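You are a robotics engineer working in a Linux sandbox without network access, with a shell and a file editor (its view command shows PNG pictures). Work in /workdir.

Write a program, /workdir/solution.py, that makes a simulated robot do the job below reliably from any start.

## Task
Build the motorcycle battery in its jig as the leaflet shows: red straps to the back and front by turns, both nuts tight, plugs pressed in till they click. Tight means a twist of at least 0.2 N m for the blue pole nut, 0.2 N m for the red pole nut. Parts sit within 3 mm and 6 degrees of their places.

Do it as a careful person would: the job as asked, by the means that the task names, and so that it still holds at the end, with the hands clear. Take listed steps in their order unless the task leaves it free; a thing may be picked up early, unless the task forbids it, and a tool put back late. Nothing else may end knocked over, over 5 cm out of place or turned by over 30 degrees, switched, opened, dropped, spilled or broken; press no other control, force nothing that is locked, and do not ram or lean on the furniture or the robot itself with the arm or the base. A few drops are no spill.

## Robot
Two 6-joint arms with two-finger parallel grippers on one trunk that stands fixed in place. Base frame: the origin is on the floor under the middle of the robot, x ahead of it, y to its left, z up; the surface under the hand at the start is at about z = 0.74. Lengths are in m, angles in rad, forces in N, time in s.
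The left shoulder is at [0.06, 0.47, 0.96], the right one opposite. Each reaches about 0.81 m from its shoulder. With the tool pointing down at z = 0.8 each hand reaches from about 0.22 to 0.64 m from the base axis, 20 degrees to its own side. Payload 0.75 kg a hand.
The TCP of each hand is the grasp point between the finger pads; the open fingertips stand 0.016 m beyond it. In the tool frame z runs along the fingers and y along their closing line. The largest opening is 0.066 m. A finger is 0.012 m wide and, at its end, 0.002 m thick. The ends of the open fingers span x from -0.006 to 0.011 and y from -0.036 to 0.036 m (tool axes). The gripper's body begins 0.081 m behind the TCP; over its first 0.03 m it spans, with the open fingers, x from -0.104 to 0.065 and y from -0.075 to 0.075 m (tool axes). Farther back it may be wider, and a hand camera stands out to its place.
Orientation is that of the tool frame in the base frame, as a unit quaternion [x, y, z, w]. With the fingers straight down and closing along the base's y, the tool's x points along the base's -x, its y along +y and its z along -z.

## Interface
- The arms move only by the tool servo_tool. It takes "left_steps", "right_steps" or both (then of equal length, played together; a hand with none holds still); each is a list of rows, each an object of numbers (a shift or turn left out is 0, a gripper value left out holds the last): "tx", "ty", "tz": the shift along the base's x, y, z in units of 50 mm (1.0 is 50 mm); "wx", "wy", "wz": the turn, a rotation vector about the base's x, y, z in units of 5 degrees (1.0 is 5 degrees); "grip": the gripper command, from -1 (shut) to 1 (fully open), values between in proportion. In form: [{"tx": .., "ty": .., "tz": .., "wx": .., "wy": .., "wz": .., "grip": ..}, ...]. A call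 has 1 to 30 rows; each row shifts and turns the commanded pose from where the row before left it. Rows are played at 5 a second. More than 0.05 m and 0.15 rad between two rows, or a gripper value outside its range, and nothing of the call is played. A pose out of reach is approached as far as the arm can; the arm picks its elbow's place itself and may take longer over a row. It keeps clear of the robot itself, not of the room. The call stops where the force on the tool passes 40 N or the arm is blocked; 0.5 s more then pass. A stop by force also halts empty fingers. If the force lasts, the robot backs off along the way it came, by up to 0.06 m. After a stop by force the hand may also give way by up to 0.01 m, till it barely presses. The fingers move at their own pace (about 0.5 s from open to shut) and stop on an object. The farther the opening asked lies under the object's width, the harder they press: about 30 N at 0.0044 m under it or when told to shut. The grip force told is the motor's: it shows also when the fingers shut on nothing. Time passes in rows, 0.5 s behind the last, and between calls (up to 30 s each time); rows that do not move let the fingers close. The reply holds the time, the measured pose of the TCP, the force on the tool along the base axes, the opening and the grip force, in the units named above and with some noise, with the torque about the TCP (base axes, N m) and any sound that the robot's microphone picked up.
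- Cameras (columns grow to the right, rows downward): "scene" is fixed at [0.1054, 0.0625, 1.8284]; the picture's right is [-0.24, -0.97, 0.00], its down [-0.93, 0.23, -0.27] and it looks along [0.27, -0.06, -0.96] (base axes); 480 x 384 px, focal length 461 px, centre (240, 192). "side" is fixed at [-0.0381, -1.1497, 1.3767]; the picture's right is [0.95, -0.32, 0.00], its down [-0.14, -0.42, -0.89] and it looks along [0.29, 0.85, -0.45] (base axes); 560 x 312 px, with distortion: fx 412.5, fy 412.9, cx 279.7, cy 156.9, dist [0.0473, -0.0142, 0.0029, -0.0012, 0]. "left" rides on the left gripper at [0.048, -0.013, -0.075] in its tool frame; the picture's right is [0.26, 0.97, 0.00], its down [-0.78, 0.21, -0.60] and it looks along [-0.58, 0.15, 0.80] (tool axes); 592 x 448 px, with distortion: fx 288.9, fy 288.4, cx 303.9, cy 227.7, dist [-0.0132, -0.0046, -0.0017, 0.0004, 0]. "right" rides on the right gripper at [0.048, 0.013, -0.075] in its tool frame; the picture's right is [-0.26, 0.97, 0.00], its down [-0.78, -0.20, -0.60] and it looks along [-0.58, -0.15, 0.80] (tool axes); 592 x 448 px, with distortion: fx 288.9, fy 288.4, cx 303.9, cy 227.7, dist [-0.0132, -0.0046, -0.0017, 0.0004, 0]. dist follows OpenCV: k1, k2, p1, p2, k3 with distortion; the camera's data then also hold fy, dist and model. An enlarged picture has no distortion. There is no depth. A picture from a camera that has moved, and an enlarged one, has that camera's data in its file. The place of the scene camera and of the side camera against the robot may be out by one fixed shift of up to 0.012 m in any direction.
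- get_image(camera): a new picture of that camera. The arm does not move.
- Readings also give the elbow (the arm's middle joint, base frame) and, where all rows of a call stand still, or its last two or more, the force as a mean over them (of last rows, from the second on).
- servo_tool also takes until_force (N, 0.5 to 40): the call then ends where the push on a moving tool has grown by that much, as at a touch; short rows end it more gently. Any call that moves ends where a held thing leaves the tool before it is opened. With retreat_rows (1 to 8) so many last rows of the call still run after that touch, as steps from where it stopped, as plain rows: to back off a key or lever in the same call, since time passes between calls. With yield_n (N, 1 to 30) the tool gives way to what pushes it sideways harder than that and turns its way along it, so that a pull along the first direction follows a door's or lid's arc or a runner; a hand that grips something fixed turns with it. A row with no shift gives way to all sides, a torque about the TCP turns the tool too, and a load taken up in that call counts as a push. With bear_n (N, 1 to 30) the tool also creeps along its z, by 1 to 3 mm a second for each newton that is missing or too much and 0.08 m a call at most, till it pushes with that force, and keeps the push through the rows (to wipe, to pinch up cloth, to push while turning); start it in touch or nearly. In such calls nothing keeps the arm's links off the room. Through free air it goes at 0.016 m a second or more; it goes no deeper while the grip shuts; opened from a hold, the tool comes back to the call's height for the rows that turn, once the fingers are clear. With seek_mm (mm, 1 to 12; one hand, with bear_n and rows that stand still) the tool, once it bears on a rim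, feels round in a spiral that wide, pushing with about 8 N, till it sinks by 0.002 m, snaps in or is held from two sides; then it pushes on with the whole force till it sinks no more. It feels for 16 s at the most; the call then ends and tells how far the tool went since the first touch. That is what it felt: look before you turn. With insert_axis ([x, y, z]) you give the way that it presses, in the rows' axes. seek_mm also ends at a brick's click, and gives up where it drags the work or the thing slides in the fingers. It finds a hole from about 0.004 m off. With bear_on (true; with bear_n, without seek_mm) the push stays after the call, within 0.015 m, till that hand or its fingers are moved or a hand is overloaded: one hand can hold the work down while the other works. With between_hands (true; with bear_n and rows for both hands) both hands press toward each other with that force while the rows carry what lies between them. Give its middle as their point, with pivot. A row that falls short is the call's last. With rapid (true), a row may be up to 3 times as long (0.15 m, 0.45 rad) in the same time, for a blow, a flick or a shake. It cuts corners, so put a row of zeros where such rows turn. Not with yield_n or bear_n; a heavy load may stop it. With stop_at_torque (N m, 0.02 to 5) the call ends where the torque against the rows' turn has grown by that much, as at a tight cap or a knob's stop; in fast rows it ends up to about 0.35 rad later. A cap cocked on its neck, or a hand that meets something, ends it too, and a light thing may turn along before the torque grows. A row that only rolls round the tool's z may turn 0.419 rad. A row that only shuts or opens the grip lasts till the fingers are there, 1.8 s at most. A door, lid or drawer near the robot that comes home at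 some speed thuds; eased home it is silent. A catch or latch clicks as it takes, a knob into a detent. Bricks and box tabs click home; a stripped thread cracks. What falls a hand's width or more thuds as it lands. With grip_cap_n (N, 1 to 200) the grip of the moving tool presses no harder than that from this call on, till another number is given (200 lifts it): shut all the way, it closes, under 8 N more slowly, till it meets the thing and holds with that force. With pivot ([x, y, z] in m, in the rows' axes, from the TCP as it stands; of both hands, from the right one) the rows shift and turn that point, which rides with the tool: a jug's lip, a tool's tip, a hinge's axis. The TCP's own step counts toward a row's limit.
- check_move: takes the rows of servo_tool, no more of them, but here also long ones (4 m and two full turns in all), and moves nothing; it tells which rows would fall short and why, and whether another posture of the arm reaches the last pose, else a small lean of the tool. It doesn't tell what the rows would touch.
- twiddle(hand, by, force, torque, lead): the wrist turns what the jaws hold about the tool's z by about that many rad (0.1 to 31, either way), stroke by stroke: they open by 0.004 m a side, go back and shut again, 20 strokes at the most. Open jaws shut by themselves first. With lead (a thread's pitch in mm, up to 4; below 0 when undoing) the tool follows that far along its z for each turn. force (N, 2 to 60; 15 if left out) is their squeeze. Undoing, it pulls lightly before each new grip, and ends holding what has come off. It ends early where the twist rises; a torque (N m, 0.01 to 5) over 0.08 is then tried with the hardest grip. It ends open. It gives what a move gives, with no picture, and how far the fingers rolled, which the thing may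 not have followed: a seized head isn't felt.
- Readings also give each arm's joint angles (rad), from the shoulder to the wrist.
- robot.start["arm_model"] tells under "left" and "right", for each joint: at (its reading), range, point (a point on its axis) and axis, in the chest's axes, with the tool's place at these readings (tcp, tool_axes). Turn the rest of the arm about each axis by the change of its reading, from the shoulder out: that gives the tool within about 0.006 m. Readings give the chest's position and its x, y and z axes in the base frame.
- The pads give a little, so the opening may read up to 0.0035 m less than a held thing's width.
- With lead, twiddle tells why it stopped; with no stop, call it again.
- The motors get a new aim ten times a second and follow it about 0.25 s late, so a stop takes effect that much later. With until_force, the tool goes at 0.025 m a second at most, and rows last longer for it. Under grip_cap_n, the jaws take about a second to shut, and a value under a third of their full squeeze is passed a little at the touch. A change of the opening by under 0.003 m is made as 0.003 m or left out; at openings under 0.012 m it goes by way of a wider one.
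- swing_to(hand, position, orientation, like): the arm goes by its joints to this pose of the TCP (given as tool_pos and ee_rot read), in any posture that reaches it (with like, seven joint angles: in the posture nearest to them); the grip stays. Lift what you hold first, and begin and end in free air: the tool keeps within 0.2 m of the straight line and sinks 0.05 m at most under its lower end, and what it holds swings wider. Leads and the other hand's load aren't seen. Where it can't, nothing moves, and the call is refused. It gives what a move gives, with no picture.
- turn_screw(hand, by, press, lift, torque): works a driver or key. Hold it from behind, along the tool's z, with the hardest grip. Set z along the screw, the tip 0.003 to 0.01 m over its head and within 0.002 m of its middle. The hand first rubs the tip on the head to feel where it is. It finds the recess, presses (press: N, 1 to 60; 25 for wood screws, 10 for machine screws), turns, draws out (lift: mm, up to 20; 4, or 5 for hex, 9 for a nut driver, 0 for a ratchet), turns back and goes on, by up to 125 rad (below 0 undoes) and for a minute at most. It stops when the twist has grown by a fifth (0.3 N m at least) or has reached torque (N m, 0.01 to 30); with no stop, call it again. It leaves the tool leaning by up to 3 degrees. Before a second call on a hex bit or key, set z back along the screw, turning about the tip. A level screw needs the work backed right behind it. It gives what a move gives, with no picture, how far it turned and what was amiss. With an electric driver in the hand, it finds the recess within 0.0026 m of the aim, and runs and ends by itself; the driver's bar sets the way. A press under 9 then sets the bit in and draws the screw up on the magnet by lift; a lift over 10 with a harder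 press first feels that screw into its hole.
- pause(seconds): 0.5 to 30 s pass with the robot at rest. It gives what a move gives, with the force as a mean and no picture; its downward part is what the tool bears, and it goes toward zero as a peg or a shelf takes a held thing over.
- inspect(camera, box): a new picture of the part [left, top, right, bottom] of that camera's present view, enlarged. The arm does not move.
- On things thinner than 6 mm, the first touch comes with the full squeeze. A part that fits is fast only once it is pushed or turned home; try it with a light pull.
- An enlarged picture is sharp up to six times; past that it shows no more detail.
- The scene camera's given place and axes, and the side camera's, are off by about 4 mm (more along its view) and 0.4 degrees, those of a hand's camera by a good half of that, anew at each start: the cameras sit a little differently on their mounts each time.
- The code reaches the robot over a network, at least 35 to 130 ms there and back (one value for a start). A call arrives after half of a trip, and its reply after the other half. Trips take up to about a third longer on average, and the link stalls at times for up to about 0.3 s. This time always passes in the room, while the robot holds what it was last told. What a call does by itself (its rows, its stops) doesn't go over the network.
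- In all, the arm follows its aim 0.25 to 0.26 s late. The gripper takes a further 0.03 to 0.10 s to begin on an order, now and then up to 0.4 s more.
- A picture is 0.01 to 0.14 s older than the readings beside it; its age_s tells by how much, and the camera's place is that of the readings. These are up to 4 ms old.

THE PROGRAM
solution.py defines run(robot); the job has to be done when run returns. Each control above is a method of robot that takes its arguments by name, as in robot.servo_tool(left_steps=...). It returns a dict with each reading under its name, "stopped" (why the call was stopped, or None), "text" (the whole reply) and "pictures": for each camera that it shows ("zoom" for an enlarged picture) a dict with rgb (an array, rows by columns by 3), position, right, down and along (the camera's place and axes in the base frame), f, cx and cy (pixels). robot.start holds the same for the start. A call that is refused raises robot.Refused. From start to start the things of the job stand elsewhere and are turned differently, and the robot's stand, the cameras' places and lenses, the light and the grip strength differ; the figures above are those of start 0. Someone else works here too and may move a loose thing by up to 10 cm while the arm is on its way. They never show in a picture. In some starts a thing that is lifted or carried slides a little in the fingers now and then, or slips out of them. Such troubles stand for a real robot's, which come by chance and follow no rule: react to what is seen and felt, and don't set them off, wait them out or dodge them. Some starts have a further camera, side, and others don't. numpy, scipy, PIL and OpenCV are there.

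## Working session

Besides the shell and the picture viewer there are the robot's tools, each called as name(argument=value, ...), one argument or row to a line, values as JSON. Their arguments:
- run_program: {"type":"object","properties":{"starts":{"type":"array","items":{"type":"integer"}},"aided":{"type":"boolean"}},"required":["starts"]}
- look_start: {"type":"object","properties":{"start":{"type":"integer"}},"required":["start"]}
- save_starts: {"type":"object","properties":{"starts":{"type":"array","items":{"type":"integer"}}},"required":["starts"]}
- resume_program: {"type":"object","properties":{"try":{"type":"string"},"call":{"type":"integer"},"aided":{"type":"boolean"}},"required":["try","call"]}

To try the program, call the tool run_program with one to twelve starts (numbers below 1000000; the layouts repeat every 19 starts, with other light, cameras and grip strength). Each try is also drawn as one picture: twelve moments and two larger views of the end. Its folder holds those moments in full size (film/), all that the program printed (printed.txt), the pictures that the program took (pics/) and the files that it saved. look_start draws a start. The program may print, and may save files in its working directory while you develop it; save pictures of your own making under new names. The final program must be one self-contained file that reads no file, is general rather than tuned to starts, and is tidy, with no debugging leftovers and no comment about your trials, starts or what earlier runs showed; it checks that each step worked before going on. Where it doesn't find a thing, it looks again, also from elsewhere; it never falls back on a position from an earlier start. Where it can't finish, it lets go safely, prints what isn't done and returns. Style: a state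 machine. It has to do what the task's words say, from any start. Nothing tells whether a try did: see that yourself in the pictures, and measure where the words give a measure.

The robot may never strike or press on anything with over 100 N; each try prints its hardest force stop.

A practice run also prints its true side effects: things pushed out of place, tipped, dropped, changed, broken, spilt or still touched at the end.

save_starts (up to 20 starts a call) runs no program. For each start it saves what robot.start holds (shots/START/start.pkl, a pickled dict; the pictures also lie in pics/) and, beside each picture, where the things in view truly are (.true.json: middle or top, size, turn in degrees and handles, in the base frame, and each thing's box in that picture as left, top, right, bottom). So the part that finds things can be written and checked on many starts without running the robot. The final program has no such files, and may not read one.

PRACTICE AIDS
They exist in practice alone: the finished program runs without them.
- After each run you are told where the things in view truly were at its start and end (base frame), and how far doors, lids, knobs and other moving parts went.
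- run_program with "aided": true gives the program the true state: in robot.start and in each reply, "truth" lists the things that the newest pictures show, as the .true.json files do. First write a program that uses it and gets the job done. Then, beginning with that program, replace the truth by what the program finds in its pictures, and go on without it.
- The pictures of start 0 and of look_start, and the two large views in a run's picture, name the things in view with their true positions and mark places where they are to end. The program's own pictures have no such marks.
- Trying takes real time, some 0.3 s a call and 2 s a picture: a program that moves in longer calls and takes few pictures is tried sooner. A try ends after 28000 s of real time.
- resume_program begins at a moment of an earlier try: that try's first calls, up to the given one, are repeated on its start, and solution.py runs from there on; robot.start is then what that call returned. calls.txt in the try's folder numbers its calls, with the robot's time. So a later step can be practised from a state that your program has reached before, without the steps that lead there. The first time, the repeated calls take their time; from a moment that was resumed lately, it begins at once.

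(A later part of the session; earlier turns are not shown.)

```bash
cd /workdir; cat src/s3_vision.py src/s4_models.py
```

```text
# ---------------------------------------------------------------- matching shapes to pictures

ANY, BRIGHT, DARK, RED, BLUE, YELLOW, GREEN, NOT_GREEN, NOT_BLUE = range(9)

Fit = namedtuple('Fit', 'pose score information')


def channels(rgb):
    """What is higher inside an edge of each kind than outside it."""
    r, g, b = rgb[..., 0], rgb[..., 1], rgb[..., 2]
    total = r + g + b + 0.2
    light = 0.35 * np.log(total)
    green = (2 * g - r - b) / total
    blue = (b - r) / total
    return np.stack([light, light, -light, (r - np.maximum(g, b)) / total, blue,
                     1.3 * (0.65 * r + 0.35 * g - b) / total, green, -green, -blue], -1)


class Shape:
    """Points on the edges of a thing, and the solids with which it hides them.

    A row holds a point, the edge's direction, the way into the thing, the kind of edge and
    two face normals: the edge shows where just one of those faces is turned to the eye.
    """

    def __init__(self, *placed):
        self.rows = np.zeros((0, 16))
        self.solids = []
        for shape, pose in placed:
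            rows = shape.rows.copy()
            rows[:, :3] = apply(pose, rows[:, :3])
            for k in (3, 6, 10, 13):
                rows[:, k:k + 3] = rows[:, k:k + 3] @ pose[:3, :3].T
            self.rows = np.r_[self.rows, rows]
            self.solids += [(solid, back @ inverse(pose)) for solid, back in shape.solids]

    def add(self, solid):
        self.solids.append((solid, np.eye(4)))

    def line(self, a, b, inward, kind, count, faces=(UP, -UP)):
        a, b = np.array(a, float), np.array(b, float)
        t = (np.arange(count)[:, None] + 1) / (count + 1)
        rest = np.r_[unit(b - a), inward, kind, faces[0], faces[1]]
        self.rows = np.r_[self.rows, np.c_[a + (b - a) * t, np.tile(rest, (count, 1))]]

    def rectangle(self, x, y, z, kind, counts):
        for k in (0, 1):
            self.line((x[0], y[k], z), (x[1], y[k], z), (0, 1 - 2 * k, 0), kind, counts[0])
            self.line((x[k], y[0], z), (x[k], y[1], z), (1 - 2 * k, 0, 0), kind, counts[1])

    def circle(self, centre, radius, kind, count=20, axes=np.eye(3)):
        for d in polygon(0, 0, 0, 1, count) @ axes.T:
            along = np.cross(axes[:, 2], d) * MM
            self.line(centre + radius * d - along, centre + radius * d + along, -d, kind, 1)

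    def outline(self, layers, kind, around=1, upward=3):
        """The silhouette of a convex body given as polygons, one above the other."""
        layers = np.array(layers)
        ahead = np.roll(layers, -1, 1)
        sides = unit(np.cross(ahead[:-1] - layers[:-1], layers[1:] - layers[:-1]))
        ends = np.broadcast_to(UP, sides[:1].shape)
        faces = np.r_[-ends, sides, ends]
        around = np.broadcast_to(around, layers.shape[1])
        upward = np.broadcast_to(upward, len(sides))
        for i, j in np.ndindex(layers.shape[:2]):
            pair = faces[i, j], faces[i + 1, j]
            self.line(layers[i, j], ahead[i, j], -pair[0] - pair[1], kind, around[j], pair)
            if i < len(sides):
                pair = sides[i, j - 1], sides[i, j]
                self.line(layers[i, j], layers[i + 1, j], -pair[0] - pair[1], kind, upward[i], pair)

    def body(self, layers, kind, around=1, upward=3):
        self.outline(layers, kind, around, upward)
        self.add(Solid(layers))

    def cloud(self):
        return np.concatenate([apply(inverse(back), solid.cloud()) for solid, back in self.solids])

    def hides(self, points, eye, margin):
        hidden = np.zeros(len(points), bool)
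        for solid, back in self.solids:
            hidden |= solid.hides(apply(back, points), apply(back, eye), margin)
        return hidden


class View:
    """One picture, freed of distortion, with its camera's pose in the world."""

    def __init__(self, picture, camera=None):
        self.focal = np.array([picture['f'], picture.get('fy', picture['f'])])
        self.centre = np.array([picture['cx'], picture['cy']]) - 0.5
        rgb = picture['rgb']
        if 'dist' in picture:
            matrix = np.r_[np.c_[np.diag(self.focal), self.centre], [[0, 0, 1]]]
            rgb = cv2.undistort(rgb, matrix, np.array(picture['dist'], float))
        self.image = rgb.astype(np.float32) / 255
        self.size = np.array(rgb.shape[1::-1])
        self.camera = told_pose(picture) if camera is None else camera
        self.blockers = []

    def pixels(self, points):
        X = apply(inverse(self.camera), points)
        return X[..., :2] / np.maximum(X[..., 2:], 1e-4) * self.focal + self.centre

    def scale(self, point):
        """Pixels to the metre at a point."""
        return self.focal[0] / np.linalg.norm(point - self.camera[:3, 3])

    def sharpness(self):
        return float(np.clip(self.focal[0] / 500, 1, 2))

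    def on_level(self, pixels, z):
        """Where the rays through these pixels meet the level z."""
        flat = (np.asarray(pixels) - self.centre) / self.focal
        rays = np.concatenate([flat, np.ones_like(flat[..., :1])], -1) @ self.camera[:3, :3].T
        return self.camera[:3, 3] + rays * (z - self.camera[2, 3]) / rays[..., 2:]

    def sees(self, points, border=4):
        u = self.pixels(points)
        seen = ((u > border) & (u < self.size - 1 - border)).all(-1)
        for shape, pose, margin in self.blockers:
            back = inverse(pose)
            seen[seen] = ~shape.hides(apply(back, points[seen]), apply(back, self.camera[:3, 3]), margin)
        return seen

    def showing(self, shape, pose):
        """Which of the shape's edge points can be seen."""
        eye = apply(inverse(pose), self.camera[:3, 3])
        rows = shape.rows
        toward = unit(eye - rows[:, :3])
        shown = (toward * rows[:, 10:13]).sum(1) * (toward * rows[:, 13:16]).sum(1) < 0
        shown[shown] = self.sees(apply(pose, rows[shown, :3]))
        shown[shown] = ~shape.hides((rows[:, :3] + 0.7 * MM * toward)[shown], eye, -0.2 * MM)
        return shown

    def normals(self, rows, pose):
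        u, along, inside = (self.pixels(apply(pose, rows[:, :3] + 1e-4 * d))
                            for d in (0, rows[:, 3:6], rows[:, 6:9]))
        across = unit(along - u)[:, ::-1] * (-1, 1)
        return u, across * np.where((across * (inside - u)).sum(1) < 0, -1, 1)[:, None]

    def match(self, u, across, kinds, reach):
        """For each point the distance to the likeliest edge across it, and that edge's weight."""
        steps = np.arange(-np.ceil(reach) - 4, np.ceil(reach) + 5)
        profile = 0
        for aside in (-1.5, 0, 1.5):
            at = (u + aside * across[:, ::-1] * (-1, 1))[:, None] + across[:, None] * steps[:, None]
            profile += cv2.remap(self.image, np.float32(at), None, cv2.INTER_LINEAR,
                                 borderMode=cv2.BORDER_REPLICATE) / 3
        slopes = gaussian_filter1d(channels(profile), 0.9, axis=1, order=1, mode='nearest')
        slopes[..., ANY] = np.sqrt(slopes[..., ANY] ** 2 + 0.5 * (slopes[..., [RED, BLUE, GREEN]] ** 2).sum(-1))
        each = np.arange(len(u))
        g = slopes[each, :, kinds]
        peaks = (g >= np.roll(g, 1, 1)) & (g > np.roll(g, -1, 1)) & (g > 0.004) & (np.abs(steps) <= reach + 1)
        merit = peaks * np.sqrt(np.clip(g, 0, 0.06)) * np.exp(-(steps / reach) ** 2)
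        best = np.clip(merit.argmax(1), 1, len(steps) - 2)
        a, b, c = (g[each, best + k] for k in (-1, 0, 1))
        distance = steps[best] + np.clip(0.5 * (a - c) / np.minimum(a - 2 * b + c, -1e-9), -1, 1)
        return distance, peaks[each, best] * np.clip(b / 0.02, 0, 1)

    def jacobian(self, rows, pose, across):
        """Pixels across each edge for a twist of the thing in its own axes."""
        T = inverse(self.camera) @ pose
        X = apply(T, rows[:, :3])
        scaled = across * self.focal / X[:, 2:]
        g = np.c_[scaled, -(scaled * X[:, :2]).sum(1) / X[:, 2]] @ T[:3, :3]
        return np.c_[g, np.cross(rows[:, :3], g)]

    def fit(self, shape, expected, covariance, start=None, reaches=(8, 6, 4, 3, 2, 2), sharp=1.0):
        """Pulls the shape onto the picture's edges; the score is the share of them that is found."""
        pose = expected if start is None else start
        prior = np.linalg.inv(covariance)
        for turn, reach in enumerate(sharp * np.array(reaches)):
            if turn in (0, 2):
                rows = shape.rows[self.showing(shape, pose)]
            if len(rows) < 10:
                return Fit(pose, 0.0, np.zeros((6, 6)))
            u, across = self.normals(rows, pose)
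            distance, weight = self.match(u, across, rows[:, 9].astype(int), reach)
            J = self.jacobian(rows, pose, across)
            pull = prior @ untwist(inverse(expected) @ pose)
            step = np.zeros(6)
            for width in (reach, reach / 2, max(0.6 * sharp, reach / 4)):
                w = 0.3 * weight / (1 + ((distance - J @ step) / width) ** 2) ** 2 / sharp ** 2
                information = J.T @ (J * w[:, None])
                step = np.linalg.solve(information + prior, J.T @ (w * distance) - pull)
            pose = pose @ twist(step)
        return Fit(pose, np.mean(weight * np.exp(-((distance - J @ step) / sharp) ** 2)), information)

    def guesses(self, shape, pose, reach, rolls=(0,), scales=(1,), count=3):
        """Poses at which the shape, shifted in the picture by up to reach pixels, meets most edges."""
        rows = shape.rows[self.showing(shape, pose)]
        rows = rows[::len(rows) // 300 + 1]
        if len(rows) < 10:
            return []
        u, across = self.normals(rows, pose)
        cell = max(1, round(reach / 20))
        m = int(reach / cell) + 1
        pad = 2 * m + 40
        small = channels(cv2.GaussianBlur(self.image, (0, 0), max(1.0, 0.7 * cell))[::cell, ::cell])
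        down, right = (np.pad(g, ((pad, pad), (pad, pad), (0, 0))) for g in np.gradient(small, axis=(0, 1)))
        middle = u.mean(0)
        peaks = []
        for roll, scale in itertools.product(rolls, scales):
            R = rot_z(roll)[:2, :2]
            spots = np.round(((u - middle) @ R.T * scale + middle) / cell).astype(int) + pad
            total = np.zeros((2 * m + 1, 2 * m + 1), np.float32)
            for (x, y), (nx, ny), kind in zip(spots, across @ R.T, rows[:, 9].astype(int)):
                window = np.s_[y - m:y + m + 1, x - m:x + m + 1, kind]
                slope = nx * right[window] + ny * down[window]
                total += np.clip(np.abs(slope) if kind == ANY else slope, -0.01, 0.03)
            for y, x in zip(*np.nonzero(total == cv2.dilate(total, np.ones((5, 5))))):
                peaks.append((total[y, x], roll, scale, cell * (x - m), cell * (y - m)))
        X = apply(inverse(self.camera) @ pose, rows[:, :3].mean(0))
        poses, taken = [], []
        for _, roll, scale, *shift in sorted(peaks, reverse=True):
            if len(poses) < count and all(np.hypot(*np.subtract(shift, t)) > 4 * cell for t in taken):
                taken.append(shift)
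                ray = unit(np.r_[X[:2] / X[2] + shift / self.focal, 1])
                change = frame(R=rot(np.cross(unit(X), ray))) @ frame(X * (1 / scale - 1), rot(unit(X) * roll))
                poses.append(self.camera @ change @ inverse(self.camera) @ pose)
        return poses

    def search(self, shape, expected, covariance, reach, rolls=(0,), scales=(1,), sharp=1.0):
        """The best fit among the expected pose and the guesses around it."""
        starts = [expected] + self.guesses(shape, expected, reach, rolls, scales)
        return max((self.fit(shape, expected, covariance, start, sharp=sharp) for start in starts),
                   key=lambda fit: fit.score)


def told_pose(picture):
    u, _, v = np.linalg.svd(np.c_[picture['right'], picture['down'], picture['along']])
    return frame(picture['position'], u @ v)


# ---------------------------------------------------------------- what things look like

FINGERTIP = np.array([3.3, 0, 15.6]) * MM       # middle of the fingers' ends, in the tool's axes

# The case stands on the table with its front toward -x and the minus end toward +y.
CASE_X, CASE_Y, RIM, CASE_FLOOR = 36.75 * MM, 70.25 * MM, 107.5 * MM, 10.5 * MM
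CELL_Y = (2.5 - np.arange(6)) * 23 * MM


def finger_solids(opening):
    sections = ((15.6, -1.6, 8.3, 0, 1.6), (-32, -19, 20, 4, 24), (-50, -27, 27, 5, 26), (-80, -18, 18, 8, 26))
    return [Solid([(x * MM, side * (opening / 2 + y * MM), z * MM)
                   for z, x0, x1, y0, y1 in sections for x in (x0, x1) for y in (y0, y1)])
            for side in (-1, 1)]


def hand_shape(opening):
    """The outline of the fingertips as the hand's own camera sees it."""
    shape = Shape()
    for side in (-1, 1):
        back, front, outer, back_up, outer_up = (
            (x * MM, side * (opening / 2 + y * MM), z * MM) for x, y, z in
            ((-1.6, 0, 15.6), (8.3, 0, 15.6), (8.3, 1.6, 15.6), (-11.6, 2.7, -13), (11.3, 9.9, -1.1)))
        shape.line(back, front, (0, side, -1), DARK, 10)
        shape.line(back, back_up, (0, side, 0), DARK, 16)
        shape.line(outer, outer_up, (-1, 0, 0), DARK, 12)
    return shape


def hand_shadow(opening):
    shape = Shape()
    for solid in finger_solids(opening):
        shape.add(solid)
    return shape


def case_shape():
    shape = Shape()
    shape.rectangle((-CASE_X, CASE_X), (-CASE_Y, CASE_Y), RIM, BRIGHT, (24, 46))
    for y in CELL_Y:
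        shape.rectangle((-34.25 * MM, 34.25 * MM), (y - 10.25 * MM, y + 10.25 * MM), RIM, DARK, (14, 4))
    for x, y in itertools.product((-CASE_X, CASE_X), (-CASE_Y, CASE_Y)):
        shape.line((x, y, 0.032), (x, y, RIM), (-x, -y, 0), ANY, 20)
    shape.rectangle((-59.5 * MM, 59.5 * MM), (-99.5 * MM, 99.5 * MM), 6 * MM, BRIGHT, (30, 50))
    for y, kind in ((53.5 * MM, BLUE), (-53.5 * MM, RED)):
        shape.circle(np.array([-CASE_X, y, 80.3 * MM]), 9.5 * MM, kind, 16, rot_y(np.pi / 2))
    shape.add(box((-CASE_X, -CASE_Y, 0), (CASE_X, CASE_Y, RIM)))
    for end in (-1, 1):
        shape.add(box((-0.024, end * CASE_Y, 0), (0.024, end * (CASE_Y + 0.013), 0.026)))
        for y in (-0.043, 0.043):
            shape.add(box((end * CASE_X, y - 0.011, 0), (end * (CASE_X + 0.013), y + 0.011, 0.026)))
    return shape



# Every part has its origin in the middle of its foot. A group has its red strap toward +x.
STRAP_X, POST_TOP, POST_RADIUS = 19 * MM, 141 * MM, 4 * MM


def post_shape():
    """The brass end of a post, with the origin in its top."""
    shape = Shape()
    shape.body([polygon(0, 0, z * MM, r * MM, 20) for z, r in ((-13, 4), (-1.5, 4), (0, 3.1))], YELLOW, 1, (10, 1))
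    return shape


def group_shape(post):
    """Post is +1 for one on the red strap, -1 for one on the grey strap, 0 for none."""
    shape = Shape((post_shape(), frame((post * STRAP_X, 0, POST_TOP)))) if post else Shape()
    shape.body([oblong((-32.8, 32.8), (-6.7, 6.7), z) * MM for z in (0, 90)], BLUE, (14, 0, 14, 0), 18)
    for y in ((-9, -7.3), (7.3, 9)):
        shape.body([oblong((-31, 31), y, z) * MM for z in (0, 87)], NOT_BLUE, (16, 0, 16, 0), 18)
    for side, lug in ((1, 5), (-1, 9)):
        layers = [oblong((side * 19 - 5.7 + c, side * 19 + 5.7 - c), (c - 7.7, 7.7 - c), z) * MM
                  for z, c in ((96.6, 0), (107, 0), (108, 1))]
        shape.outline(layers, RED if side > 0 else ANY, 5, (4, 0))
        shape.add(Solid(layers))
        shape.add(box(np.array([side * 19 - 5, -lug, 86]) * MM, np.array([side * 19 + 5, lug, 97]) * MM))
    if post:
        shape.circle(np.array([post * STRAP_X, 0, 110 * MM]), 7.5 * MM, BRIGHT)
        shape.add(column(post * STRAP_X, 0, 7.5 * MM, 108 * MM, 110 * MM))
        shape.add(column(post * STRAP_X, 0, POST_RADIUS, 110 * MM, 128 * MM))
    return shape


COVER_TOP, RIDGE_TOP, RIDGE_X = 24 * MM, 36 * MM, 21 * MM


def cover_shape():
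    """It lies as on the case: the ridge toward +x, the minus end toward +y."""
    shape = Shape()
    shape.body([oblong((-40.5, 40.5), (-74, 74), z) * MM for z in (0, 24)], DARK, (14, 24, 14, 24), 4)
    shape.rectangle((8 * MM, 34 * MM), (-74 * MM, 74 * MM), RIDGE_TOP, ANY, (4, 24))
    shape.add(box((8 * MM, -74 * MM, COVER_TOP), (34 * MM, 74 * MM, RIDGE_TOP)))
    for y in CELL_Y:
        shape.circle(np.array([RIDGE_X, y, RIDGE_TOP]), 5.2 * MM, DARK, 14)
    for end, kind in ((1, BLUE), (-1, RED)):
        shape.circle(np.array([-STRAP_X, end * CELL_Y[0], COVER_TOP]), 5.15 * MM, DARK, 14)
        shape.circle(np.array([-STRAP_X, end * 34.4 * MM, COVER_TOP]), 9 * MM, kind)
    return shape


def ring_shape(radius, bore, height, kind, bottom=0):
    shape = Shape()
    shape.body([polygon(0, 0, z, radius, 32) for z in (bottom, height)], kind, 1, 4)
    shape.circle(height * UP, bore, DARK, 24)
    return shape


def plug_shape():
    shape = Shape()
    shape.body([polygon(0, 0, z * MM, r * MM, 32) for z, r in ((11, 8.8), (23.2, 8.8), (24, 8))], YELLOW, 1, (6, 0))
    shape.body([polygon(0, 0, z * MM, r * MM, 16) for z, r in ((0, 3.3), (3, 4.8), (11, 4.8))], YELLOW, 1, (2, 4))
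    return shape


class Kind:
    """A sort of part, with the point at which the fingertips take it and how wide it is there."""

    def __init__(self, name, shape, grip, width, turns=None):
        self.name, self.shape, self.grip, self.width = name, shape, np.array(grip) * MM, width * MM
        self.round = turns is None
        self.turns = np.arange(24) * 15 * DEG if self.round else np.array(turns) * DEG
        self.cloud = shape.cloud()
        self.height = self.cloud[:, 2].max()

    def grasp(self, turn, lean):
        """The tool's pose in the part's axes."""
        R = hand_axes(turn, lean)
        point = self.grip + 5 * MM * abs(np.sin(lean)) * UP
        return frame(point - R @ FINGERTIP, R)


MINUS, PLAIN, PLUS = (Kind(name, group_shape(post), (0, 0, 100.5), 49.6, (90, -90)) for name, post in
                      (('minus end group', -1), ('plate group', 0), ('plus end group', 1)))
COVER = Kind('cover', cover_shape(), (21, 0, 26.5), 26, (90, -90))
SEAL = Kind('seal', ring_shape(10.5 * MM, 4.5 * MM, 8 * MM, GREEN), (0, 0, 2), 21)
BUSH = Kind('bush', ring_shape(8.5 * MM, 4.5 * MM, 9 * MM, YELLOW), (0, 0, 2.5), 17)
BLUE_NUT = Kind('blue nut', ring_shape(12.3 * MM, 4.3 * MM, 15 * MM, BLUE, 3 * MM), (0, 0, 5.5), 24.5)
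RED_NUT = Kind('red nut', ring_shape(12.3 * MM, 4.3 * MM, 15 * MM, RED, 3 * MM), (0, 0, 5.5), 24.5)
PLUG = Kind('plug', plug_shape(), (0, 0, 14.5), 17.6)
GROUPS, NUTS = (MINUS, PLAIN, PLUS), (BLUE_NUT, RED_NUT)
```

```bash
cd /workdir; cat src/s5_look.py src/s6_plan.py src/s7_skills.py
```

```text
# ---------------------------------------------------------------- looking with a hand's camera

def look(arm, points=None):
    """A picture from the hand, enlarged to these points if any are given."""
    whole = View(arm.robot.start['pictures'][arm.name], arm.camera())
    if points is not None:
        u = np.clip(whole.pixels(np.reshape(points, (-1, 3))), 0, whole.size)
        half = whole.size / 2 * max(1 / 5, ((np.ptp(u, axis=0) + 24) / whole.size).max())
    if points is None or half[0] > 0.4 * whole.size[0]:
        picture = arm.robot.get_image(camera=arm.name)['pictures'][arm.name]
    else:
        middle = np.clip((u.min(0) + u.max(0)) / 2, half, whole.size - half)
        corners = [int(round(v)) for v in (*(middle - half), *(middle + half))]
        picture = arm.robot.inspect(camera=arm.name, box=corners)['pictures']['zoom']
    view = View(picture, arm.camera())
    view.blockers.append((hand_shadow(arm.opening), arm.tool(), 1.2 * MM))
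    return view


def seen_from(arm, pose):
    """Covariance, in a thing's own axes, of where it shows given the doubt about the camera."""
    carry = adjoint(inverse(pose) @ frame(arm.camera()[:3, 3]))
    return carry @ arm.camera_covariance() @ carry.T


def find_fingers(arm):
    """Measures how the camera sits on the hand from the fingertips in its picture."""
    shape, tool = hand_shape(arm.opening), arm.camera() @ inverse(arm.mount)
    view = look(arm, apply(tool, shape.rows[:, :3] * 1.1))
    view.blockers = []
    carry = adjoint(frame(arm.mount[:3, 3]))
    fit = view.search(shape, tool, carry @ spread(2.5 * MM, 0.25 * DEG) @ carry.T, 30)
    return fit.score, inverse(fit.pose) @ view.camera


def sight_case(arm, case, shape):
    """Looks at the case and adds what that tells about the arm to its calibration."""
    rough = len(arm.sightings) < 2
    view = look(arm, None if rough else apply(case, shape.rows[:, :3]))
    covariance = seen_from(arm, case)
    if rough:
        fit = view.search(shape, case, covariance, 80, np.arange(-6, 7, 3) * DEG, (0.93, 1, 1.07))
    else:
        fit = view.search(shape, case, covariance, 25)
    if fit.score < 0.4:
        return False
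    camera = case @ inverse(fit.pose) @ view.camera
    carry = adjoint(moved(case, -camera[:3, 3]))
    arm.sightings.append((arm.q, camera, carry @ np.linalg.inv(fit.information + np.eye(6)) @ carry.T))
    arm.calibrate()
    return True


def viewing_pose(arm, target, eye, turn):
    """The tool's pose with its camera at the eye and the target clear of the fingers."""
    ray = unit(target - eye)
    sight = unit(np.array([-0.27, -0.1 * arm.side, 1]))
    level = rot_z(turn)[:, 1]
    R = Rotation.align_vectors([ray, level], [sight, (0, 1, 0)], weights=(1000, 1))[0].as_matrix()
    return frame(eye - R @ arm.lens[:3, 3], R)


def calibration_poses(arm, case):
    """Yields, one after the other, the views of the case that tell most about the arm."""
    random = np.random.default_rng(0)
    target = case[:3, 3] + 0.07 * UP
    poses = []
    for _ in range(1500):
        eye = np.array([random.uniform(0.18, case[0, 3] + 0.08), -arm.side * random.uniform(-0.15, 0.42),
                        random.uniform(0.97, 1.12)])
        tool = viewing_pose(arm, target, eye, random.uniform(-1.7, 1.7))
        away = eye - target
        if (np.linalg.norm(away) < 0.48 and away[2] > 0.5 * np.linalg.norm(away) and tool[2, 3] > 0.965
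                and tool[0, 3] > 0.2 and tool[2, 1] ** 2 < 0.4 and arm.strain(tool) < 0.7):
            poses.append(tool)
    senses = np.array([arm.sensitivity(arm.joints_for(tool)) for tool in poses])
    distances = np.array([np.linalg.norm(tool[:3, 3] - target) for tool in poses])
    while poses:
        gain = np.linalg.slogdet(senses @ arm.doubt @ senses.transpose(0, 2, 1) + spread(0.6 * MM, 0.15 * DEG))[1]
        effort = [np.abs(difference(tool, arm.tool())[3:]).max() for tool in poses]
        best = np.argmax(gain - 0.4 * np.array(effort) - distances * (20 if len(arm.sightings) < 2 else 3))
        senses, distances = np.delete(senses, best, 0), np.delete(distances, best)
        yield poses.pop(best)



# ---------------------------------------------------------------- the table, and ways to take things

TRAVEL = TABLE + 0.18           # height at which the lowest point of hand and load passes over all else
HAND_BODY = [box((-0.027, -0.076, -0.112), (0.027, 0.076, -0.079)),
             box((0.02, -0.028, -0.125), (0.068, 0.028, -0.071)),
             box((-0.105, -0.026, -0.14), (-0.02, 0.026, -0.086)),
             column(0, 0, 0.045, -0.25, -0.11)]

Move = namedtuple('Move', 'cost arm grasp target')


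class Part:
    def __init__(self, kind, pose):
        self.kind, self.pose, self.fitted = kind, pose, False


class Table:
    """What is known to stand on the table."""

    def __init__(self, case):
        self.case, self.case_shape = case, case_shape()
        self.parts = []
        leaflet = box((0.2, -0.19, 0), (0.21, 0.19, 0.12))
        self.fixed = apply(case, np.r_[self.case_shape.cloud(), leaflet.cloud(8 * MM)])

    def obstacles(self, place, but):
        points = np.concatenate([self.fixed] + [apply(part.pose, part.kind.cloud)
                                                for part in self.parts if part is not but])
        return points[np.linalg.norm(points[:, :2] - place[:2, 3], axis=1) < 0.2]

    def blockers(self, but):
        return [(part.kind.shape, part.pose, 0.3 * MM) for part in self.parts if part not in but]


def clearance(tool, solids, points):
    """The least distance of the hand from the table and from some points."""
    least = min(apply(tool, solid.points)[:, 2].min() for solid in solids) - TABLE
    local = apply(inverse(tool), points)
    for solid in solids:
        near = local[((local > solid.points.min(0) - 0.012) & (local < solid.points.max(0) + 0.012)).all(1)]
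        least = min(least, solid.distance(near).min(initial=0.012))
    return least


def hover(arm, tool, height, point=FINGERTIP):
    """The pose raised, and tipped toward the shoulder about a point of the tool if it is too far."""
    tool = raised(tool, height)
    pivot = apply(tool, point)
    tip = frame(pivot, rot(unit(np.cross(UP, arm.shoulder - pivot)) * DEG)) @ frame(-pivot)
    for _ in range(35):
        if arm.stretch(tool) < 0.594:
            break
        tool = tip @ tool
    return tool


def effort(arm, tool, rise, solids, points):
    """What speaks against a pose of the hand from which it has to rise by so much."""
    strain = arm.strain(tool)
    if strain < 1:
        strain = max(strain, arm.strain(raised(tool, rise)))
    room = clearance(tool, solids, points) if strain < 1 else 0
    if room < 0.5 * MM:
        return np.inf
    return 2 * strain ** 2 + 3 * max(0, 1 - room / (6 * MM)) ** 2


def plan_move(table, arms, part, target):
    """The easiest way for one of the arms to take a part and set it down at the target, if there is any."""
    kind = part.kind
    around_part, around_target = table.obstacles(part.pose, part), table.obstacles(target, part)
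    taking = finger_solids(min(kind.width + 14 * MM, MAX_OPENING)) + HAND_BODY
    leaving = finger_solids(kind.width + 5 * MM) + HAND_BODY
    rise = 0.11 if kind in GROUPS else 0.035
    best = Move(np.inf, None, None, None)
    for lean, arm in itertools.product(np.arange(0, 51, 5) * DEG, arms):
        cost = (lean / (25 * DEG)) ** 2
        if cost > best.cost:
            break
        grasps = [kind.grasp(turn, lean) for turn in kind.turns]
        picks = np.array([effort(arm, part.pose @ grasp, 0.03, taking, around_part) for grasp in grasps])
        if picks.min() == np.inf:
            continue
        places = np.array([effort(arm, target @ grasp, rise, leaving, around_target) for grasp in grasps])
        i, j = (picks.argmin(), places.argmin()) if kind.round else [(picks + places).argmin()] * 2
        if cost + picks[i] + places[j] < best.cost:
            best = Move(cost + picks[i] + places[j], arm, grasps[i],
                        target @ frame(R=rot_z(kind.turns[j] - kind.turns[i])))
    return best


# ---------------------------------------------------------------- handling parts

def allow(level, height, tilt=1.0, turn=1.0):
    return np.array([level * MM, level * MM, height * MM, tilt * DEG, tilt * DEG, turn * DEG])


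def about(point, covariance):
    """A covariance given about a point, told about the origin."""
    carry = adjoint(frame(point))
    return carry @ covariance @ carry.T


class Hand(Arm):
    """An arm with what it holds."""

    def __init__(self, robot, name):
        super().__init__(robot, name)
        self.part, self.hold = None, None       # hold: the part's pose in the tool's axes

    def foot(self):
        return FINGERTIP if self.part is None else self.hold[:3, 3]

    def held_pose(self):
        return self.tool() @ self.hold

    def upright_path(self, tool, start, end, step=0.025):
        heights = np.linspace(start, end, int(abs(end - start) / step) + 2)[1:]
        return [self.joints_for(hover(self, tool, h, self.foot())) for h in heights]

    def rise(self):
        tool = self.tool()
        height = TRAVEL - apply(tool, self.foot())[2]
        if height > 0.005:
            self.play(self.upright_path(tool, 0, height))

    def approach(self, tool, height):
        """Goes over the top of everything to a height above a pose."""
        self.rise()
        top = max(height, TRAVEL - apply(tool, self.foot())[2])
        self.sweep(hover(self, tool, top, self.foot()), self.foot())
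        if top > height:
            path = self.upright_path(tool, top, height)
            self.play(path + path[-1:] * 2)

    def park(self):
        self.rise()
        self.sweep(frame((0.25, -0.42 * self.side, 1.03), hand_axes(0, 0)))

    def view_of(self, table, shape, pose, but, spare=6 * MM):
        low, high = shape.rows[:, :3].min(0) - spare, shape.rows[:, :3].max(0) + spare
        view = look(self, apply(pose, box(low, high).points))
        view.blockers += table.blockers([self.part] + but)
        return view

    def locate(self, table, part):
        """Finds a part anew close to where it is thought to be."""
        view = self.view_of(table, part.kind.shape, part.pose, [part], 10 * MM)
        turn = 0.01 if part.kind.round else 3
        covariance = about(part.kind.grip, spread(np.array([4, 4, 1]) * MM, np.array([0.5, 0.5, turn]) * DEG))
        scale = view.scale(apply(part.pose, part.kind.grip))
        return view.search(part.kind.shape, part.pose, covariance, 8 * MM * scale, sharp=view.sharpness())

    def inspect_hold(self):
        """Measures how the part sits in the fingers."""
        shape, pose = self.part.kind.shape, self.held_pose()
        view = look(self, apply(pose, shape.rows[:, :3]) + np.array([-4, 4])[:, None, None] * MM)
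        carry = adjoint(inverse(self.hold) @ frame(FINGERTIP))
        covariance = carry @ spread(np.array([1.5, 0.5, 1]) * MM, np.array([1, 3, 1.5]) * DEG) @ carry.T
        if self.part.kind.round:
            covariance[5, :] = covariance[:, 5] = 0
            covariance[5, 5] = 1e-8
        fit = view.search(shape, pose, covariance, 3 * MM * view.scale(pose[:3, 3]), sharp=view.sharpness())
        if fit.score > 0.4:
            self.hold = inverse(self.tool()) @ fit.pose
        return fit.score

    def take(self, table, part, grasp):
        kind = part.kind
        self.grip(min(kind.width + 14 * MM, MAX_OPENING))
        self.approach(part.pose @ grasp, 0.035)
        fit = self.locate(table, part)
        if fit.score < 0.4:
            return False
        part.pose = fit.pose
        tool = part.pose @ grasp
        self.go(raised(tool, 0.015), 0.01)
        self.align(raised(tool, 0.015), allow(1.5, 3, 2, 2), FINGERTIP, 2)
        self.go(raised(tool, 0.001), 0.005)
        self.align(tool, allow(0.7, 0.6), FINGERTIP, 4)
        self.grip(0)
        self.part, self.hold = part, inverse(self.tool()) @ part.pose
        return True

    def lower(self, tool, end, force, step=2.5 * MM):
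        """Goes down toward a height above a pose till something pushes back; gives the height reached."""
        def height():
            return apply(self.tool(), self.foot())[2] - apply(tool, self.foot())[2]
        self.play(self.upright_path(tool, height(), end, step), touching=True, until_force=force)
        return height()

    def release(self):
        self.grip(min(self.opening + 8 * MM, MAX_OPENING))
        self.part.pose = self.held_pose()
        self.part = None
        self.play(self.upright_path(self.tool(), 0, 0.04, 0.008))
```

```bash
cd /workdir; cat dev/wrap.py dev/x6.py dev/build.sh dev/fs.py dev/lib.py dev/p1.py
```

```text
# ---- dev only
import pickle, time
np.set_printoptions(precision=4, suppress=True, linewidth=200)
REC=[]; NPIC=[0]
def draw(view,shape,pose,im=None,colour=(255,0,255)):
    im=np.uint8(view.image*255) if im is None else im
    rows=shape.rows[view.showing(shape,pose)]
    for p in view.pixels(apply(pose,rows[:,:3])): cv2.circle(im,tuple(np.int32(np.round(p*16))),12,colour,-1,cv2.LINE_AA,4)
    return im
def keep(tag,view,arm=None,**k):
    REC.append(dict(tag=tag,rgb=np.uint8(view.image*255+.5),focal=view.focal,centre=view.centre,camera=view.camera,tool=None if arm is None else arm.tool(),opening=None if arm is None else arm.opening,hand=None if arm is None else arm.name,**k))
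def dump(**k): pickle.dump(dict(rec=REC,**k),open('data.pkl','wb'))
def truth(robot,cam='scene'):
    return robot.get_image(camera=cam).get('truth')
def park(a): a.sweep(frame((0.25,-0.42*a.side,1.03),hand_axes(0,0)))
def case_of(robot):
    g=[t for t in robot.start['truth'] if t['name']=='minus end group'][0]['centre']
    return frame((g[0]+.02,g[1]-.262,TABLE))
def setup(robot,case,views=8,names=('left','right')):
    arms={h:Hand(robot,h) for h in('left','right')}; shape=case_shape()
    pass
    for a in arms.values(): park(a)
    for h in names:
        a=arms[h]; found=[]
        for k,tool in zip(range(views),calibration_poses(a,case)):
            a.sweep(tool)
            ok=sight_case(a,case,shape)
            if not ok: print(h,k,'no case')
            if k<3: found.append(find_fingers(a))
        a.lens=max(found,key=lambda f:f[0])[1]
        print(h,'fingers',[(round(float(f[0]),2),np.round(f[1][:3,3]*1000,1)) for f in found])
        M=np.array([difference(c,a.camera(q)) for q,c,_ in a.sightings])
        print(h,'rms',np.round(M.std(0)*1000,2),'err',np.round(a.errors*1000,1))
        park(a)
    return arms
class Logged:
    def __init__(s,robot): s.r=robot; s.start=robot.start; s.Refused=robot.Refused; s.f=open('log.txt','w'); s.n=0; s.last=None; LOG[0]=s
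    def __getattr__(s,name):
        def call(**k):
            s.n+=1
            rep=getattr(s.r,name)(**k)
            if 'truth' in rep: s.last=rep['truth']
            h='left' if 'left_steps' in k or k.get('hand')=='left' else 'right'
            kk={a:b for a,b in k.items() if not a.endswith('_steps')}
            if h+'_steps' in k:
                rows=k[h+'_steps']; tot=[sum(r.get(a,0) for r in rows)*m for a,m in zip(('tx','ty','tz','wx','wy','wz'),(50,50,50,5,5,5))]
                kk['rows']=len(rows); kk['sum']=np.round(tot,1).tolist(); kk['g']=[round(r['grip'],2) for r in rows if 'grip' in r]
            if h+'_tool_pos' in rep:
                extra=[l for l in rep['text'].split('\n') if not l.startswith(('left_','right_','time_s','chest')) and 'joints allow' not in l]
                s.f.write('%d %.1f %s %s %s | pos %s q %s F %s T %s open %.4f gf %.1f stop %s | %s\n'%(s.n,rep['time_s'],name,h,kk,rep[h+'_tool_pos'],rep[h+'_joint angles'],rep[h+'_contact_force'],rep[h+'_torque'],rep[h+'_opening'],rep[h+'_gripper_force'],rep['stopped'],' '.join(extra)[:500]))
            else: s.f.write('%d %s %s\n'%(s.n,name,kk))
            s.f.flush()
            return rep
        return call
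    def note(s,*a): s.f.write('# '+' '.join(map(str,a))+'\n'); s.f.flush()
def table_of(T,case):
    table=Table(case)
    K={'minus end group':MINUS,'small plate group':PLAIN,'plus end group':PLUS,'small battery cover':COVER,'post seal':SEAL,'terminal bush':BUSH,'blue pole nut':BLUE_NUT,'red pole nut':RED_NUT,'filler plug':PLUG}
    for t in T:
        k=K[t['name']]; c=t['centre']; z=0.746 if k in GROUPS else 0.747 if k is PLUG else TABLE
        table.parts.append(Part(k,frame((c[0],c[1],z),rot_z((t['yaw']+90)*DEG))))
        if k is PLUG: table.parts.append(Part(k,frame((c[0],c[1]-.036,z))))
    return table

_search=View.search; TAG=['']; SAVE=[True]
def _logged_search(view,shape,expected,covariance,*a,**k):
    fit=_search(view,shape,expected,covariance,*a,**k)
    import sys; f=sys._getframe(1); who=f.f_code.co_name
    if who not in('sight_case','find_fingers') or fit.score<0.4:
        NPIC[0]+=1; d=difference(fit.pose,expected); t='%03d %s %s %.2f'%(NPIC[0],who,TAG[0],fit.score)
        note(t,np.round(d[:3]*1000,1),np.round(d[3:]/DEG,1))
        if SAVE[0]:
            im=draw(view,shape,fit.pose); cv2.putText(im,t,(4,16),0,0.55,(0,0,0),3); cv2.putText(im,t,(4,16),0,0.55,(255,255,0),1)
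            cv2.imwrite('f%03d.jpg'%NPIC[0],im[...,::-1])
            me=f.f_locals.get('self'); me=me if isinstance(me,Arm) else f.f_locals.get('arm')
            REC.append(dict(tag=t,jpg=cv2.imencode('.png',np.uint8(view.image*255+.5))[1],focal=view.focal,centre=view.centre,camera=view.camera,tool=None if me is None else me.tool(),opening=None if me is None else me.opening,expected=expected,covariance=covariance,pose=fit.pose))
    return fit
View.search=_logged_search
LOG=[None]
def note(*a):
    if LOG[0]: LOG[0].note(*a)
def mmdeg(d): return np.r_[np.round(d[:3]*1000,1),np.round(d[3:]/DEG,1)]
KINDS=[MINUS,PLAIN,PLUS,COVER,SEAL,BUSH,BLUE_NUT,RED_NUT,PLUG]
def checkpoint(robot,arms,tb,**k):
    d=dict(n=robot.n,start={x:robot.start[x] for x in robot.start if x!='pictures'},pics={h:dict(p,rgb=p['rgb']*0) for h,p in robot.start['pictures'].items()},case=tb.case,parts=[(KINDS.index(p.kind),p.pose,p.fitted) for p in tb.parts],
      arms={h:{x:getattr(a,x) for x in('errors','doubt','sightings','lag','lens','q','opening')} for h,a in arms.items()},**k)
    pickle.dump(d,open('ck%04d.pkl'%robot.n,'wb')); note('checkpoint',robot.n,k.get('name',''))
def restore(robot,path):
    d=pickle.load(open(path,'rb')); robot.start=dict(d['start'],pictures=d['pics']); robot.n=d['n']
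    arms={h:Hand(robot,h) for h in d['arms']}
    for h,a in arms.items(): a.__dict__.update(d['arms'][h])
    tb=Table(d['case'])
    for k,pose,f in d['parts']: tb.parts.append(Part(KINDS[k],pose)); tb.parts[-1].fitted=f
    return arms,tb,d
def tell(robot,*names):
    T=robot.get_image(camera='scene')['truth']; print('   truth',[(t['name'][-9:],t['centre'],t['foot_top_z'],t['yaw'],t['tilt']) for t in T if any(n in t['name'] for n in names)])
JOBS=[(k,frame((0,CELL_Y[c],CASE_FLOOR),rot_z(np.pi*(c%2))),0.097) for k,c in((MINUS,0),(PLAIN,2),(PLAIN,4),(PLAIN,1),(PLAIN,3),(PLUS,5))]+[(COVER,frame((0,0,.1)),0.032)]
for K,z,e in(((SEAL,SEAL),.124,.0275),((BUSH,BUSH),.132,.0195)): JOBS+=[(k,frame((-STRAP_X,y,z)),e) for k,y in zip(K,CELL_Y[[0,5]])]
def do_job(robot,arms,tb,j,k,seat,entry,release=True):
    case=tb.case; target=case@seat; TAG[0]='%d %s'%(j,k.name)
    m,p=min([(plan_move(tb,list(arms.values()),p,target),p) for p in tb.parts if p.kind is k and not p.fitted],key=lambda x:x[0].cost); L=m.arm; target=m.target
    print(TAG[0],L.name,'lean',round(np.arccos(-m.grasp[2,2])/DEG),'cost',round(m.cost,1))
    for a in arms.values():
        if a is not L and abs(a.tool()[1,3]+.42*a.side)>.03: a.park()
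    if not L.take(tb,p,m.grasp): print('not found'); return None
    L.play(L.upright_path(L.tool(),0,0.04,0.01)); L.rise()
    L.approach(target@inverse(L.hold),entry+(0.018 if k in GROUPS else 0.025)); L.inspect_hold(); note('hold',mmdeg(untwist(m.grasp@L.hold)))
    if k in GROUPS or k is COVER: shape,pose,cov=tb.case_shape,case,seen_from(L,case)
    elif k is PLUG: pose=[q for q in tb.parts if q.kind is COVER][0].pose; shape=COVER.shape; cov=seen_from(L,pose)+spread((.001,.001,.0005),(.003,.003,.01))
    else: pose=case@frame((seat[0,3],seat[1,3],CASE_FLOOR+POST_TOP)); shape=post_shape(); cov=spread((.002,.002,.0007),.001)
    v=L.view_of(tb,shape,pose,[q for q in tb.parts if q.kind in GROUPS and k.round or q.kind is COVER and k is PLUG]); v.blockers.append((k.shape,L.held_pose(),0.0005))
    f=v.search(shape,pose,cov,4*MM*v.scale(pose[:3,3]),sharp=v.sharpness())
    tgt=f.pose@inverse(pose)@target if f.score>0.4 else target; tool=tgt@inverse(L.hold)
    for t in range(4):
        L.go(raised(tool,entry+.005),0.005); ok=L.align(raised(tool,entry+.005),allow(.8,3,1,.7),L.foot(),4); d0=mmdeg(difference(L.held_pose(),tgt))
        h=L.lower(tool,max(entry-0.016,-0.01),7); print('   aligned',d0,'->',mmdeg(difference(L.held_pose(),tgt)),L.reply['stopped'])
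        if h<entry-0.004: break
    else: return None
    h=L.lower(tool,-0.012,8,4*MM); print('   seated',mmdeg(difference(L.held_pose(),tgt)),L.force,L.reply['stopped'])
    p.fitted=True
    if release:
        L.release(); f=L.locate(tb,p); p.pose=f.pose; print('   seen',round(f.score,2),mmdeg(difference(f.pose,target)))
    return L,p,m
def run(robot):
    robot=Logged(robot); T=robot.start['truth']; case=case_of(robot)
    arms=setup(robot,case); tb=table_of(T,case)
    try:
      for j,job in enumerate(JOBS):
        checkpoint(robot,arms,tb,job=j)
        if not do_job(robot,arms,tb,j,*job): break
      checkpoint(robot,arms,tb,job=j+1)
    finally: dump()
#!/bin/bash
cd /workdir; cat src/s[0-9]*.py > solution.py; for f in "$@"; do cat dev/$f >> solution.py; done; python3 -m py_compile solution.py && wc -l solution.py
import sys,cv2,numpy as np
# fs.py cols scale run:idx,idx run:idx..
n=int(sys.argv[1]); k=float(sys.argv[2]); T=[]
for a in sys.argv[3:]:
    run,idx=a.split(':')
    for i in idx.split(','):
        rng=range(int(i.split('-')[0]),int(i.split('-')[-1])+1)
        for j in rng:
            im=cv2.imread('/workdir/runs/%s/f%03d.jpg'%(run,j))
            if im is not None: T.append(cv2.resize(im,(int(592*k),int(448*k)),interpolation=cv2.INTER_AREA))
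while len(T)%n: T.append(T[0]*0)
cv2.imwrite('/workdir/pics/s.png',np.vstack([np.hstack(T[i:i+n]) for i in range(0,len(T),n)]))
"""dev: loads the sources into this namespace"""
import glob,pickle,json,sys,time,os
for _f in sorted(glob.glob('/workdir/src/s[0-9]*.py')): exec(compile(open(_f).read(),_f,'exec'))
np.set_printoptions(precision=4,suppress=True,linewidth=200)
class Fake:
    def __init__(s,start): s.start=start
def start_of(n): return pickle.load(open(f'/workdir/shots/{n}/start.pkl','rb'))
def draw(view,shape,pose,im=None,colour=(255,0,255),k=1):
    if im is None:
        im=np.uint8(view.image*255)
        if k!=1: im=cv2.resize(im,None,fx=k,fy=k,interpolation=cv2.INTER_CUBIC)
    rows=shape.rows[view.showing(shape,pose)]
    for p in view.pixels(apply(pose,rows[:,:3])): cv2.circle(im,tuple(np.int32(np.round(((p+.5)*k-.5)*16))),16,colour,-1,cv2.LINE_AA,4)
    return im
def sheet(tiles,n,path):
    H=max(t.shape[0] for t in tiles); W=max(t.shape[1] for t in tiles)
    tiles=[np.pad(t,((0,H-t.shape[0]),(0,W-t.shape[1]),(0,0))) for t in tiles]
    while len(tiles)%n: tiles.append(tiles[0]*0)
    cv2.imwrite(path,np.vstack([np.hstack(tiles[i:i+n]) for i in range(0,len(tiles),n)])[...,::-1])
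def refine(build,p,free,items,reaches=(6,4,3,2,2),sig=0.003,quiet=False):
    "items: [view,pose,expected,covariance]; poses are updated in place"
    p=dict(p); p0=dict(p)
    for reach in reaches:
        sh=build(p); Hs=np.eye(len(free))/sig**2; gs=Hs@np.array([p0[k]-p[k] for k in free]); keep=[]; tot=[]
        alts=[build({**p,k:p[k]+1e-5}) for k in free]
        for it in items:
            v,T,T0,C=it[:4]; ok=v.showing(sh,T); E=sh.rows[ok]
            if len(E)<10: keep.append(None); continue
            u,n=v.normals(E,T); d,w=v.match(u,n,E[:,9].astype(int),reach); J=v.jacobian(E,T,n)
            Jp=np.array([((a.rows[ok,:3]-E[:,:3])*J[:,:3]).sum(1)/1e-5 for a in alts]).T
            ww=0.3*w/(1+(d/(reach*0.6))**2)**2; P=np.linalg.inv(C)
            A=np.linalg.inv(J.T@(J*ww[:,None])+P); B=J.T@(Jp*ww[:,None]); a=J.T@(ww*d)-P@untwist(inverse(T0)@T)
            Hs+=Jp.T@(Jp*ww[:,None])-B.T@A@B; gs+=Jp.T@(ww*d)-B.T@A@a; keep.append((A,B,a)); tot.append(np.mean(w*np.exp(-d**2)))
        x=np.linalg.solve(Hs,gs)
        for k,dx in zip(free,x): p[k]+=dx
        for it,kk in zip(items,keep):
            if kk: it[1]=it[1]@twist(kk[0]@(kk[2]-kk[1]@x))
    if not quiet: print('score %.2f'%np.mean(tot),' '.join('%s=%.2f(%.2f)'%(k,p[k]*1000,s*1000) for k,s in zip(free,np.sqrt(np.diag(np.linalg.inv(Hs))))))
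    return p
exec(open('/workdir/dev/lib.py').read()); exec(open('/workdir/dev/wrap.py').read())
for n in map(int,sys.argv[1:]):
    st=start_of(n); T=[]
    for f in sorted(glob.glob(f'/workdir/shots/{n}/pics/*.true.json')):
        J=json.load(open(f)); J=[v for v in J.values() if isinstance(v,list)][0]
        T+=[t for t in J if not any(u['centre']==t['centre'] for u in T)]
    T=[t for t in T if not(t['name']=='filler plug' and t['centre'][1]<max(u['centre'][1] for u in T if u['name']=='filler plug')-.01)]
    st['truth']=T; r=Fake(st); case=case_of(r); arms=[Arm(r,h) for h in('left','right')]; tb=table_of(T,case); t0=time.time()
    jobs=[(k,frame((0,CELL_Y[c],CASE_FLOOR),rot_z(np.pi*(c%2)))) for k,c in((MINUS,0),(PLAIN,2),(PLAIN,4),(PLAIN,1),(PLAIN,3),(PLUS,5))]+[(COVER,frame((0,0,.1)))]
    for K,z in(((SEAL,SEAL),.124),((BUSH,BUSH),.132),(NUTS,.141)): jobs+=[(k,frame((-STRAP_X,y,z))) for k,y in zip(K,CELL_Y[[0,5]])]
    jobs+=[(PLUG,frame((RIDGE_X,y,.125))) for y in CELL_Y]; out=[]
    for k,t in jobs:
        c=[(plan_move(tb,arms,p,case@t),p) for p in tb.parts if p.kind is k and not p.fitted]
        if not c: out.append(k.name[:4]+':none'); continue
        m,p=min(c,key=lambda x:x[0].cost); p.pose=case@t; p.fitted=True
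        out.append(k.name[:4]+(':X' if m.arm is None else ':%s%d(%.1f)'%(m.arm.name[0],round(np.arccos(-m.grasp[2,2])/DEG),m.cost)))
    print(n,' '.join(out),'%.0fs'%(time.time()-t0))
```

```bash
cd /workdir; ls runs/017_start1 | head -80; cat runs/017_start1/printed.txt | cut -c1-260 | head -70; grep checkpoint runs/017_start1/log.txt
```

```text
calls.txt
ck0050.pkl
ck0072.pkl
ck0093.pkl
ck0117.pkl
ck0144.pkl
ck0170.pkl
ck0194.pkl
ck0218.pkl
data.pkl
f001.jpg
f002.jpg
f003.jpg
f004.jpg
f005.jpg
f006.jpg
f007.jpg
f008.jpg
f009.jpg
f010.jpg
f011.jpg
f012.jpg
f013.jpg
f014.jpg
f015.jpg
f016.jpg
f017.jpg
f018.jpg
f019.jpg
f020.jpg
f021.jpg
f022.jpg
f023.jpg
f024.jpg
f025.jpg
f026.jpg
f027.jpg
f028.jpg
film
film.png
log.txt
pics
printed.txt
solution.py
left fingers [(0.96, array([ 49.2, -12.7, -76.6])), (0.89, array([ 49.2, -12.6, -76.7])), (0.97, array([ 49.2, -12.6, -76.8]))]
left rms [1.03 0.8  1.08 2.98 4.65 0.85] err [ 13.5  -2.6  -3.3 -24.   22.5 -80.2   0.    0.3   0.6  11.5  10.5  -0.    5.    0.7   1.9  -0.4   0.3   0.6  -0.2   1.4   4.4   3.7   1.3]
right fingers [(0.87, array([ 46.1,  12. , -76.3])), (0.82, array([ 46. ,  12. , -76.2])), (0.88, array([ 46. ,  12.1, -76.2]))]
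right rms [0.4  0.38 0.57 1.91 1.68 0.91] err [ 13.4   2.8  -4.2 -32.4  56.1   5.4   0.    0.2   0.2  15.    7.9   0.   13.1   1.4   2.2  -1.   -0.2  -2.4   0.6   0.4   5.3  -2.3   0.1]
0 minus end group left lean 0 cost 0.5
   aligned [  0.7  -0.1 102.9   0.   -0.    0. ] -> [-0.2  0.7 80.4  0.   0.  -0. ] None
   seated [ 0.3  0.1  0.1 -0.  -0.1 -0. ] [ 0.  -0.5  4.9] stopped in row 24 (left hand): the force on the tool changed by as much as was asked; the commanded pose now lies on the row's line, as far along as the tool got
   seen 0.31 [ 0.1  0.6  0.4  0.1 -0.   0. ]
1 plate group left lean 0 cost 0.5
   aligned [  0.4   0.6 101.8  -0.1  -0.2   0. ] -> [-1.5  0.8 79.5  0.2  0.3  0.1] None
   seated [-0.3  0.2 -1.  -0.  -0.1 -0.1] [0.  1.3 3.7] stopped in row 22 (left hand): the force on the tool changed by as much as was asked; the commanded pose now lies on the row's line, as far along as the tool got
   seen 0.25 [-0.7  1.1 -0.5  0.3  0.1  0.5]
2 plate group left lean 0 cost 0.5
   aligned [  0.5  -0.4 103.1  -0.1  -0.2   0.2] -> [ 0.6  0.6 84.2 -0.3 -0.1  0.1] None
   seated [ 0.9 -0.2 -0.1 -0.5 -0.6 -0. ] [-0.9  0.2  0.2] stopped in row 25 (left hand): the force on the tool changed by as much as was asked; the commanded pose now lies on the row's line, as far along as the tool got
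   seen 0.27 [ 0.6  0.2 -0.3 -0.1 -0.4  0.3]
3 plate group left lean 0 cost 0.5
   aligned [  0.2   0.4 100.5   0.4   0.3   0.5] -> [ 0.8 -0.5 85.  -0.4 -0.2 -0.1] None
   seated [ 0.2 -2.9  0.3 -0.4 -0.3 -0.6] [-1.2  0.6  2.2] stopped in row 25 (left hand): the force on the tool changed by as much as was asked; the commanded pose now lies on the row's line, as far along as the tool got
   seen 0.36 [-0.2 -2.4  0.4 -0.1 -0.2  0.4]
4 plate group left lean 0 cost 0.5
   aligned [  0.1   0.4 101.1   0.5   0.5  -0.1] -> [ 0.9  0.  85.  -0.2 -0.2  0.2] None
   seated [ 0.1 -2.   0.3 -0.6 -0.6 -0.3] [ 1.3 -0.7  1. ] stopped in row 25 (left hand): the force on the tool changed by as much as was asked; the commanded pose now lies on the row's line, as far along as the tool got
   seen 0.42 [-0.  -2.3  0.1 -0.1  0.1 -0.1]
5 plus end group left lean 5 cost 0.6
   aligned [ -0.4  -0.2 101.7  -0.2  -0.   -0.4] -> [-0.9  0.8 83.  -0.3 -0.  -0.1] None
   seated [-0.5 -3.4 -0.3 -0.9 -0.3  0.1] [ 0.9 -1.   1.3] stopped in row 24 (left hand): the force on the tool changed by as much as was asked; the commanded pose now lies on the row's line, as far along as the tool got
   seen 0.49 [-1.7 -2.6 -0.5 -0.1  0.1  0.9]
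6 cover left lean 25 cost 2.6
   aligned [-0.1 -0.4 38.1 -0.2 -0.1  0.1] -> [-0.   0.5 27.9 -0.   0.1 -0.2] stopped in row 6 (left hand): the force on the tool changed by as much as was asked; the commanded pose now lies on the row's line, as far along as the tool got
   seated [-1.7  0.3 18.   0.4  0.4 -0. ] [-0.8  1.9 -2.1] stopped in row 5 (left hand): the force on the tool changed by as much as was asked; the commanded pose now lies on the row's line, as far along as the tool got
   seen 0.16 [-1.6  4.6 21.8  0.8  0.8  0.3]
Traceback (most recent call last):
  File "solution.py", line 1177, in run
    if not do_job(robot,arms,tb,j,*job): break
           ~~~~~~^^^^^^^^^^^^^^^^^^^^^^
  File "solution.py", line 1149, in do_job
    print(TAG[0],L.name,'lean',round(np.arccos(-m.grasp[2,2])/DEG),'cost',round(m.cost,1))
                 ^^^^^^
AttributeError: 'NoneType' object has no attribute 'name'
# checkpoint 50 
# checkpoint 72 
# checkpoint 93 
# checkpoint 117 
# checkpoint 144 
# checkpoint 170 
# checkpoint 194 
# checkpoint 218 
```

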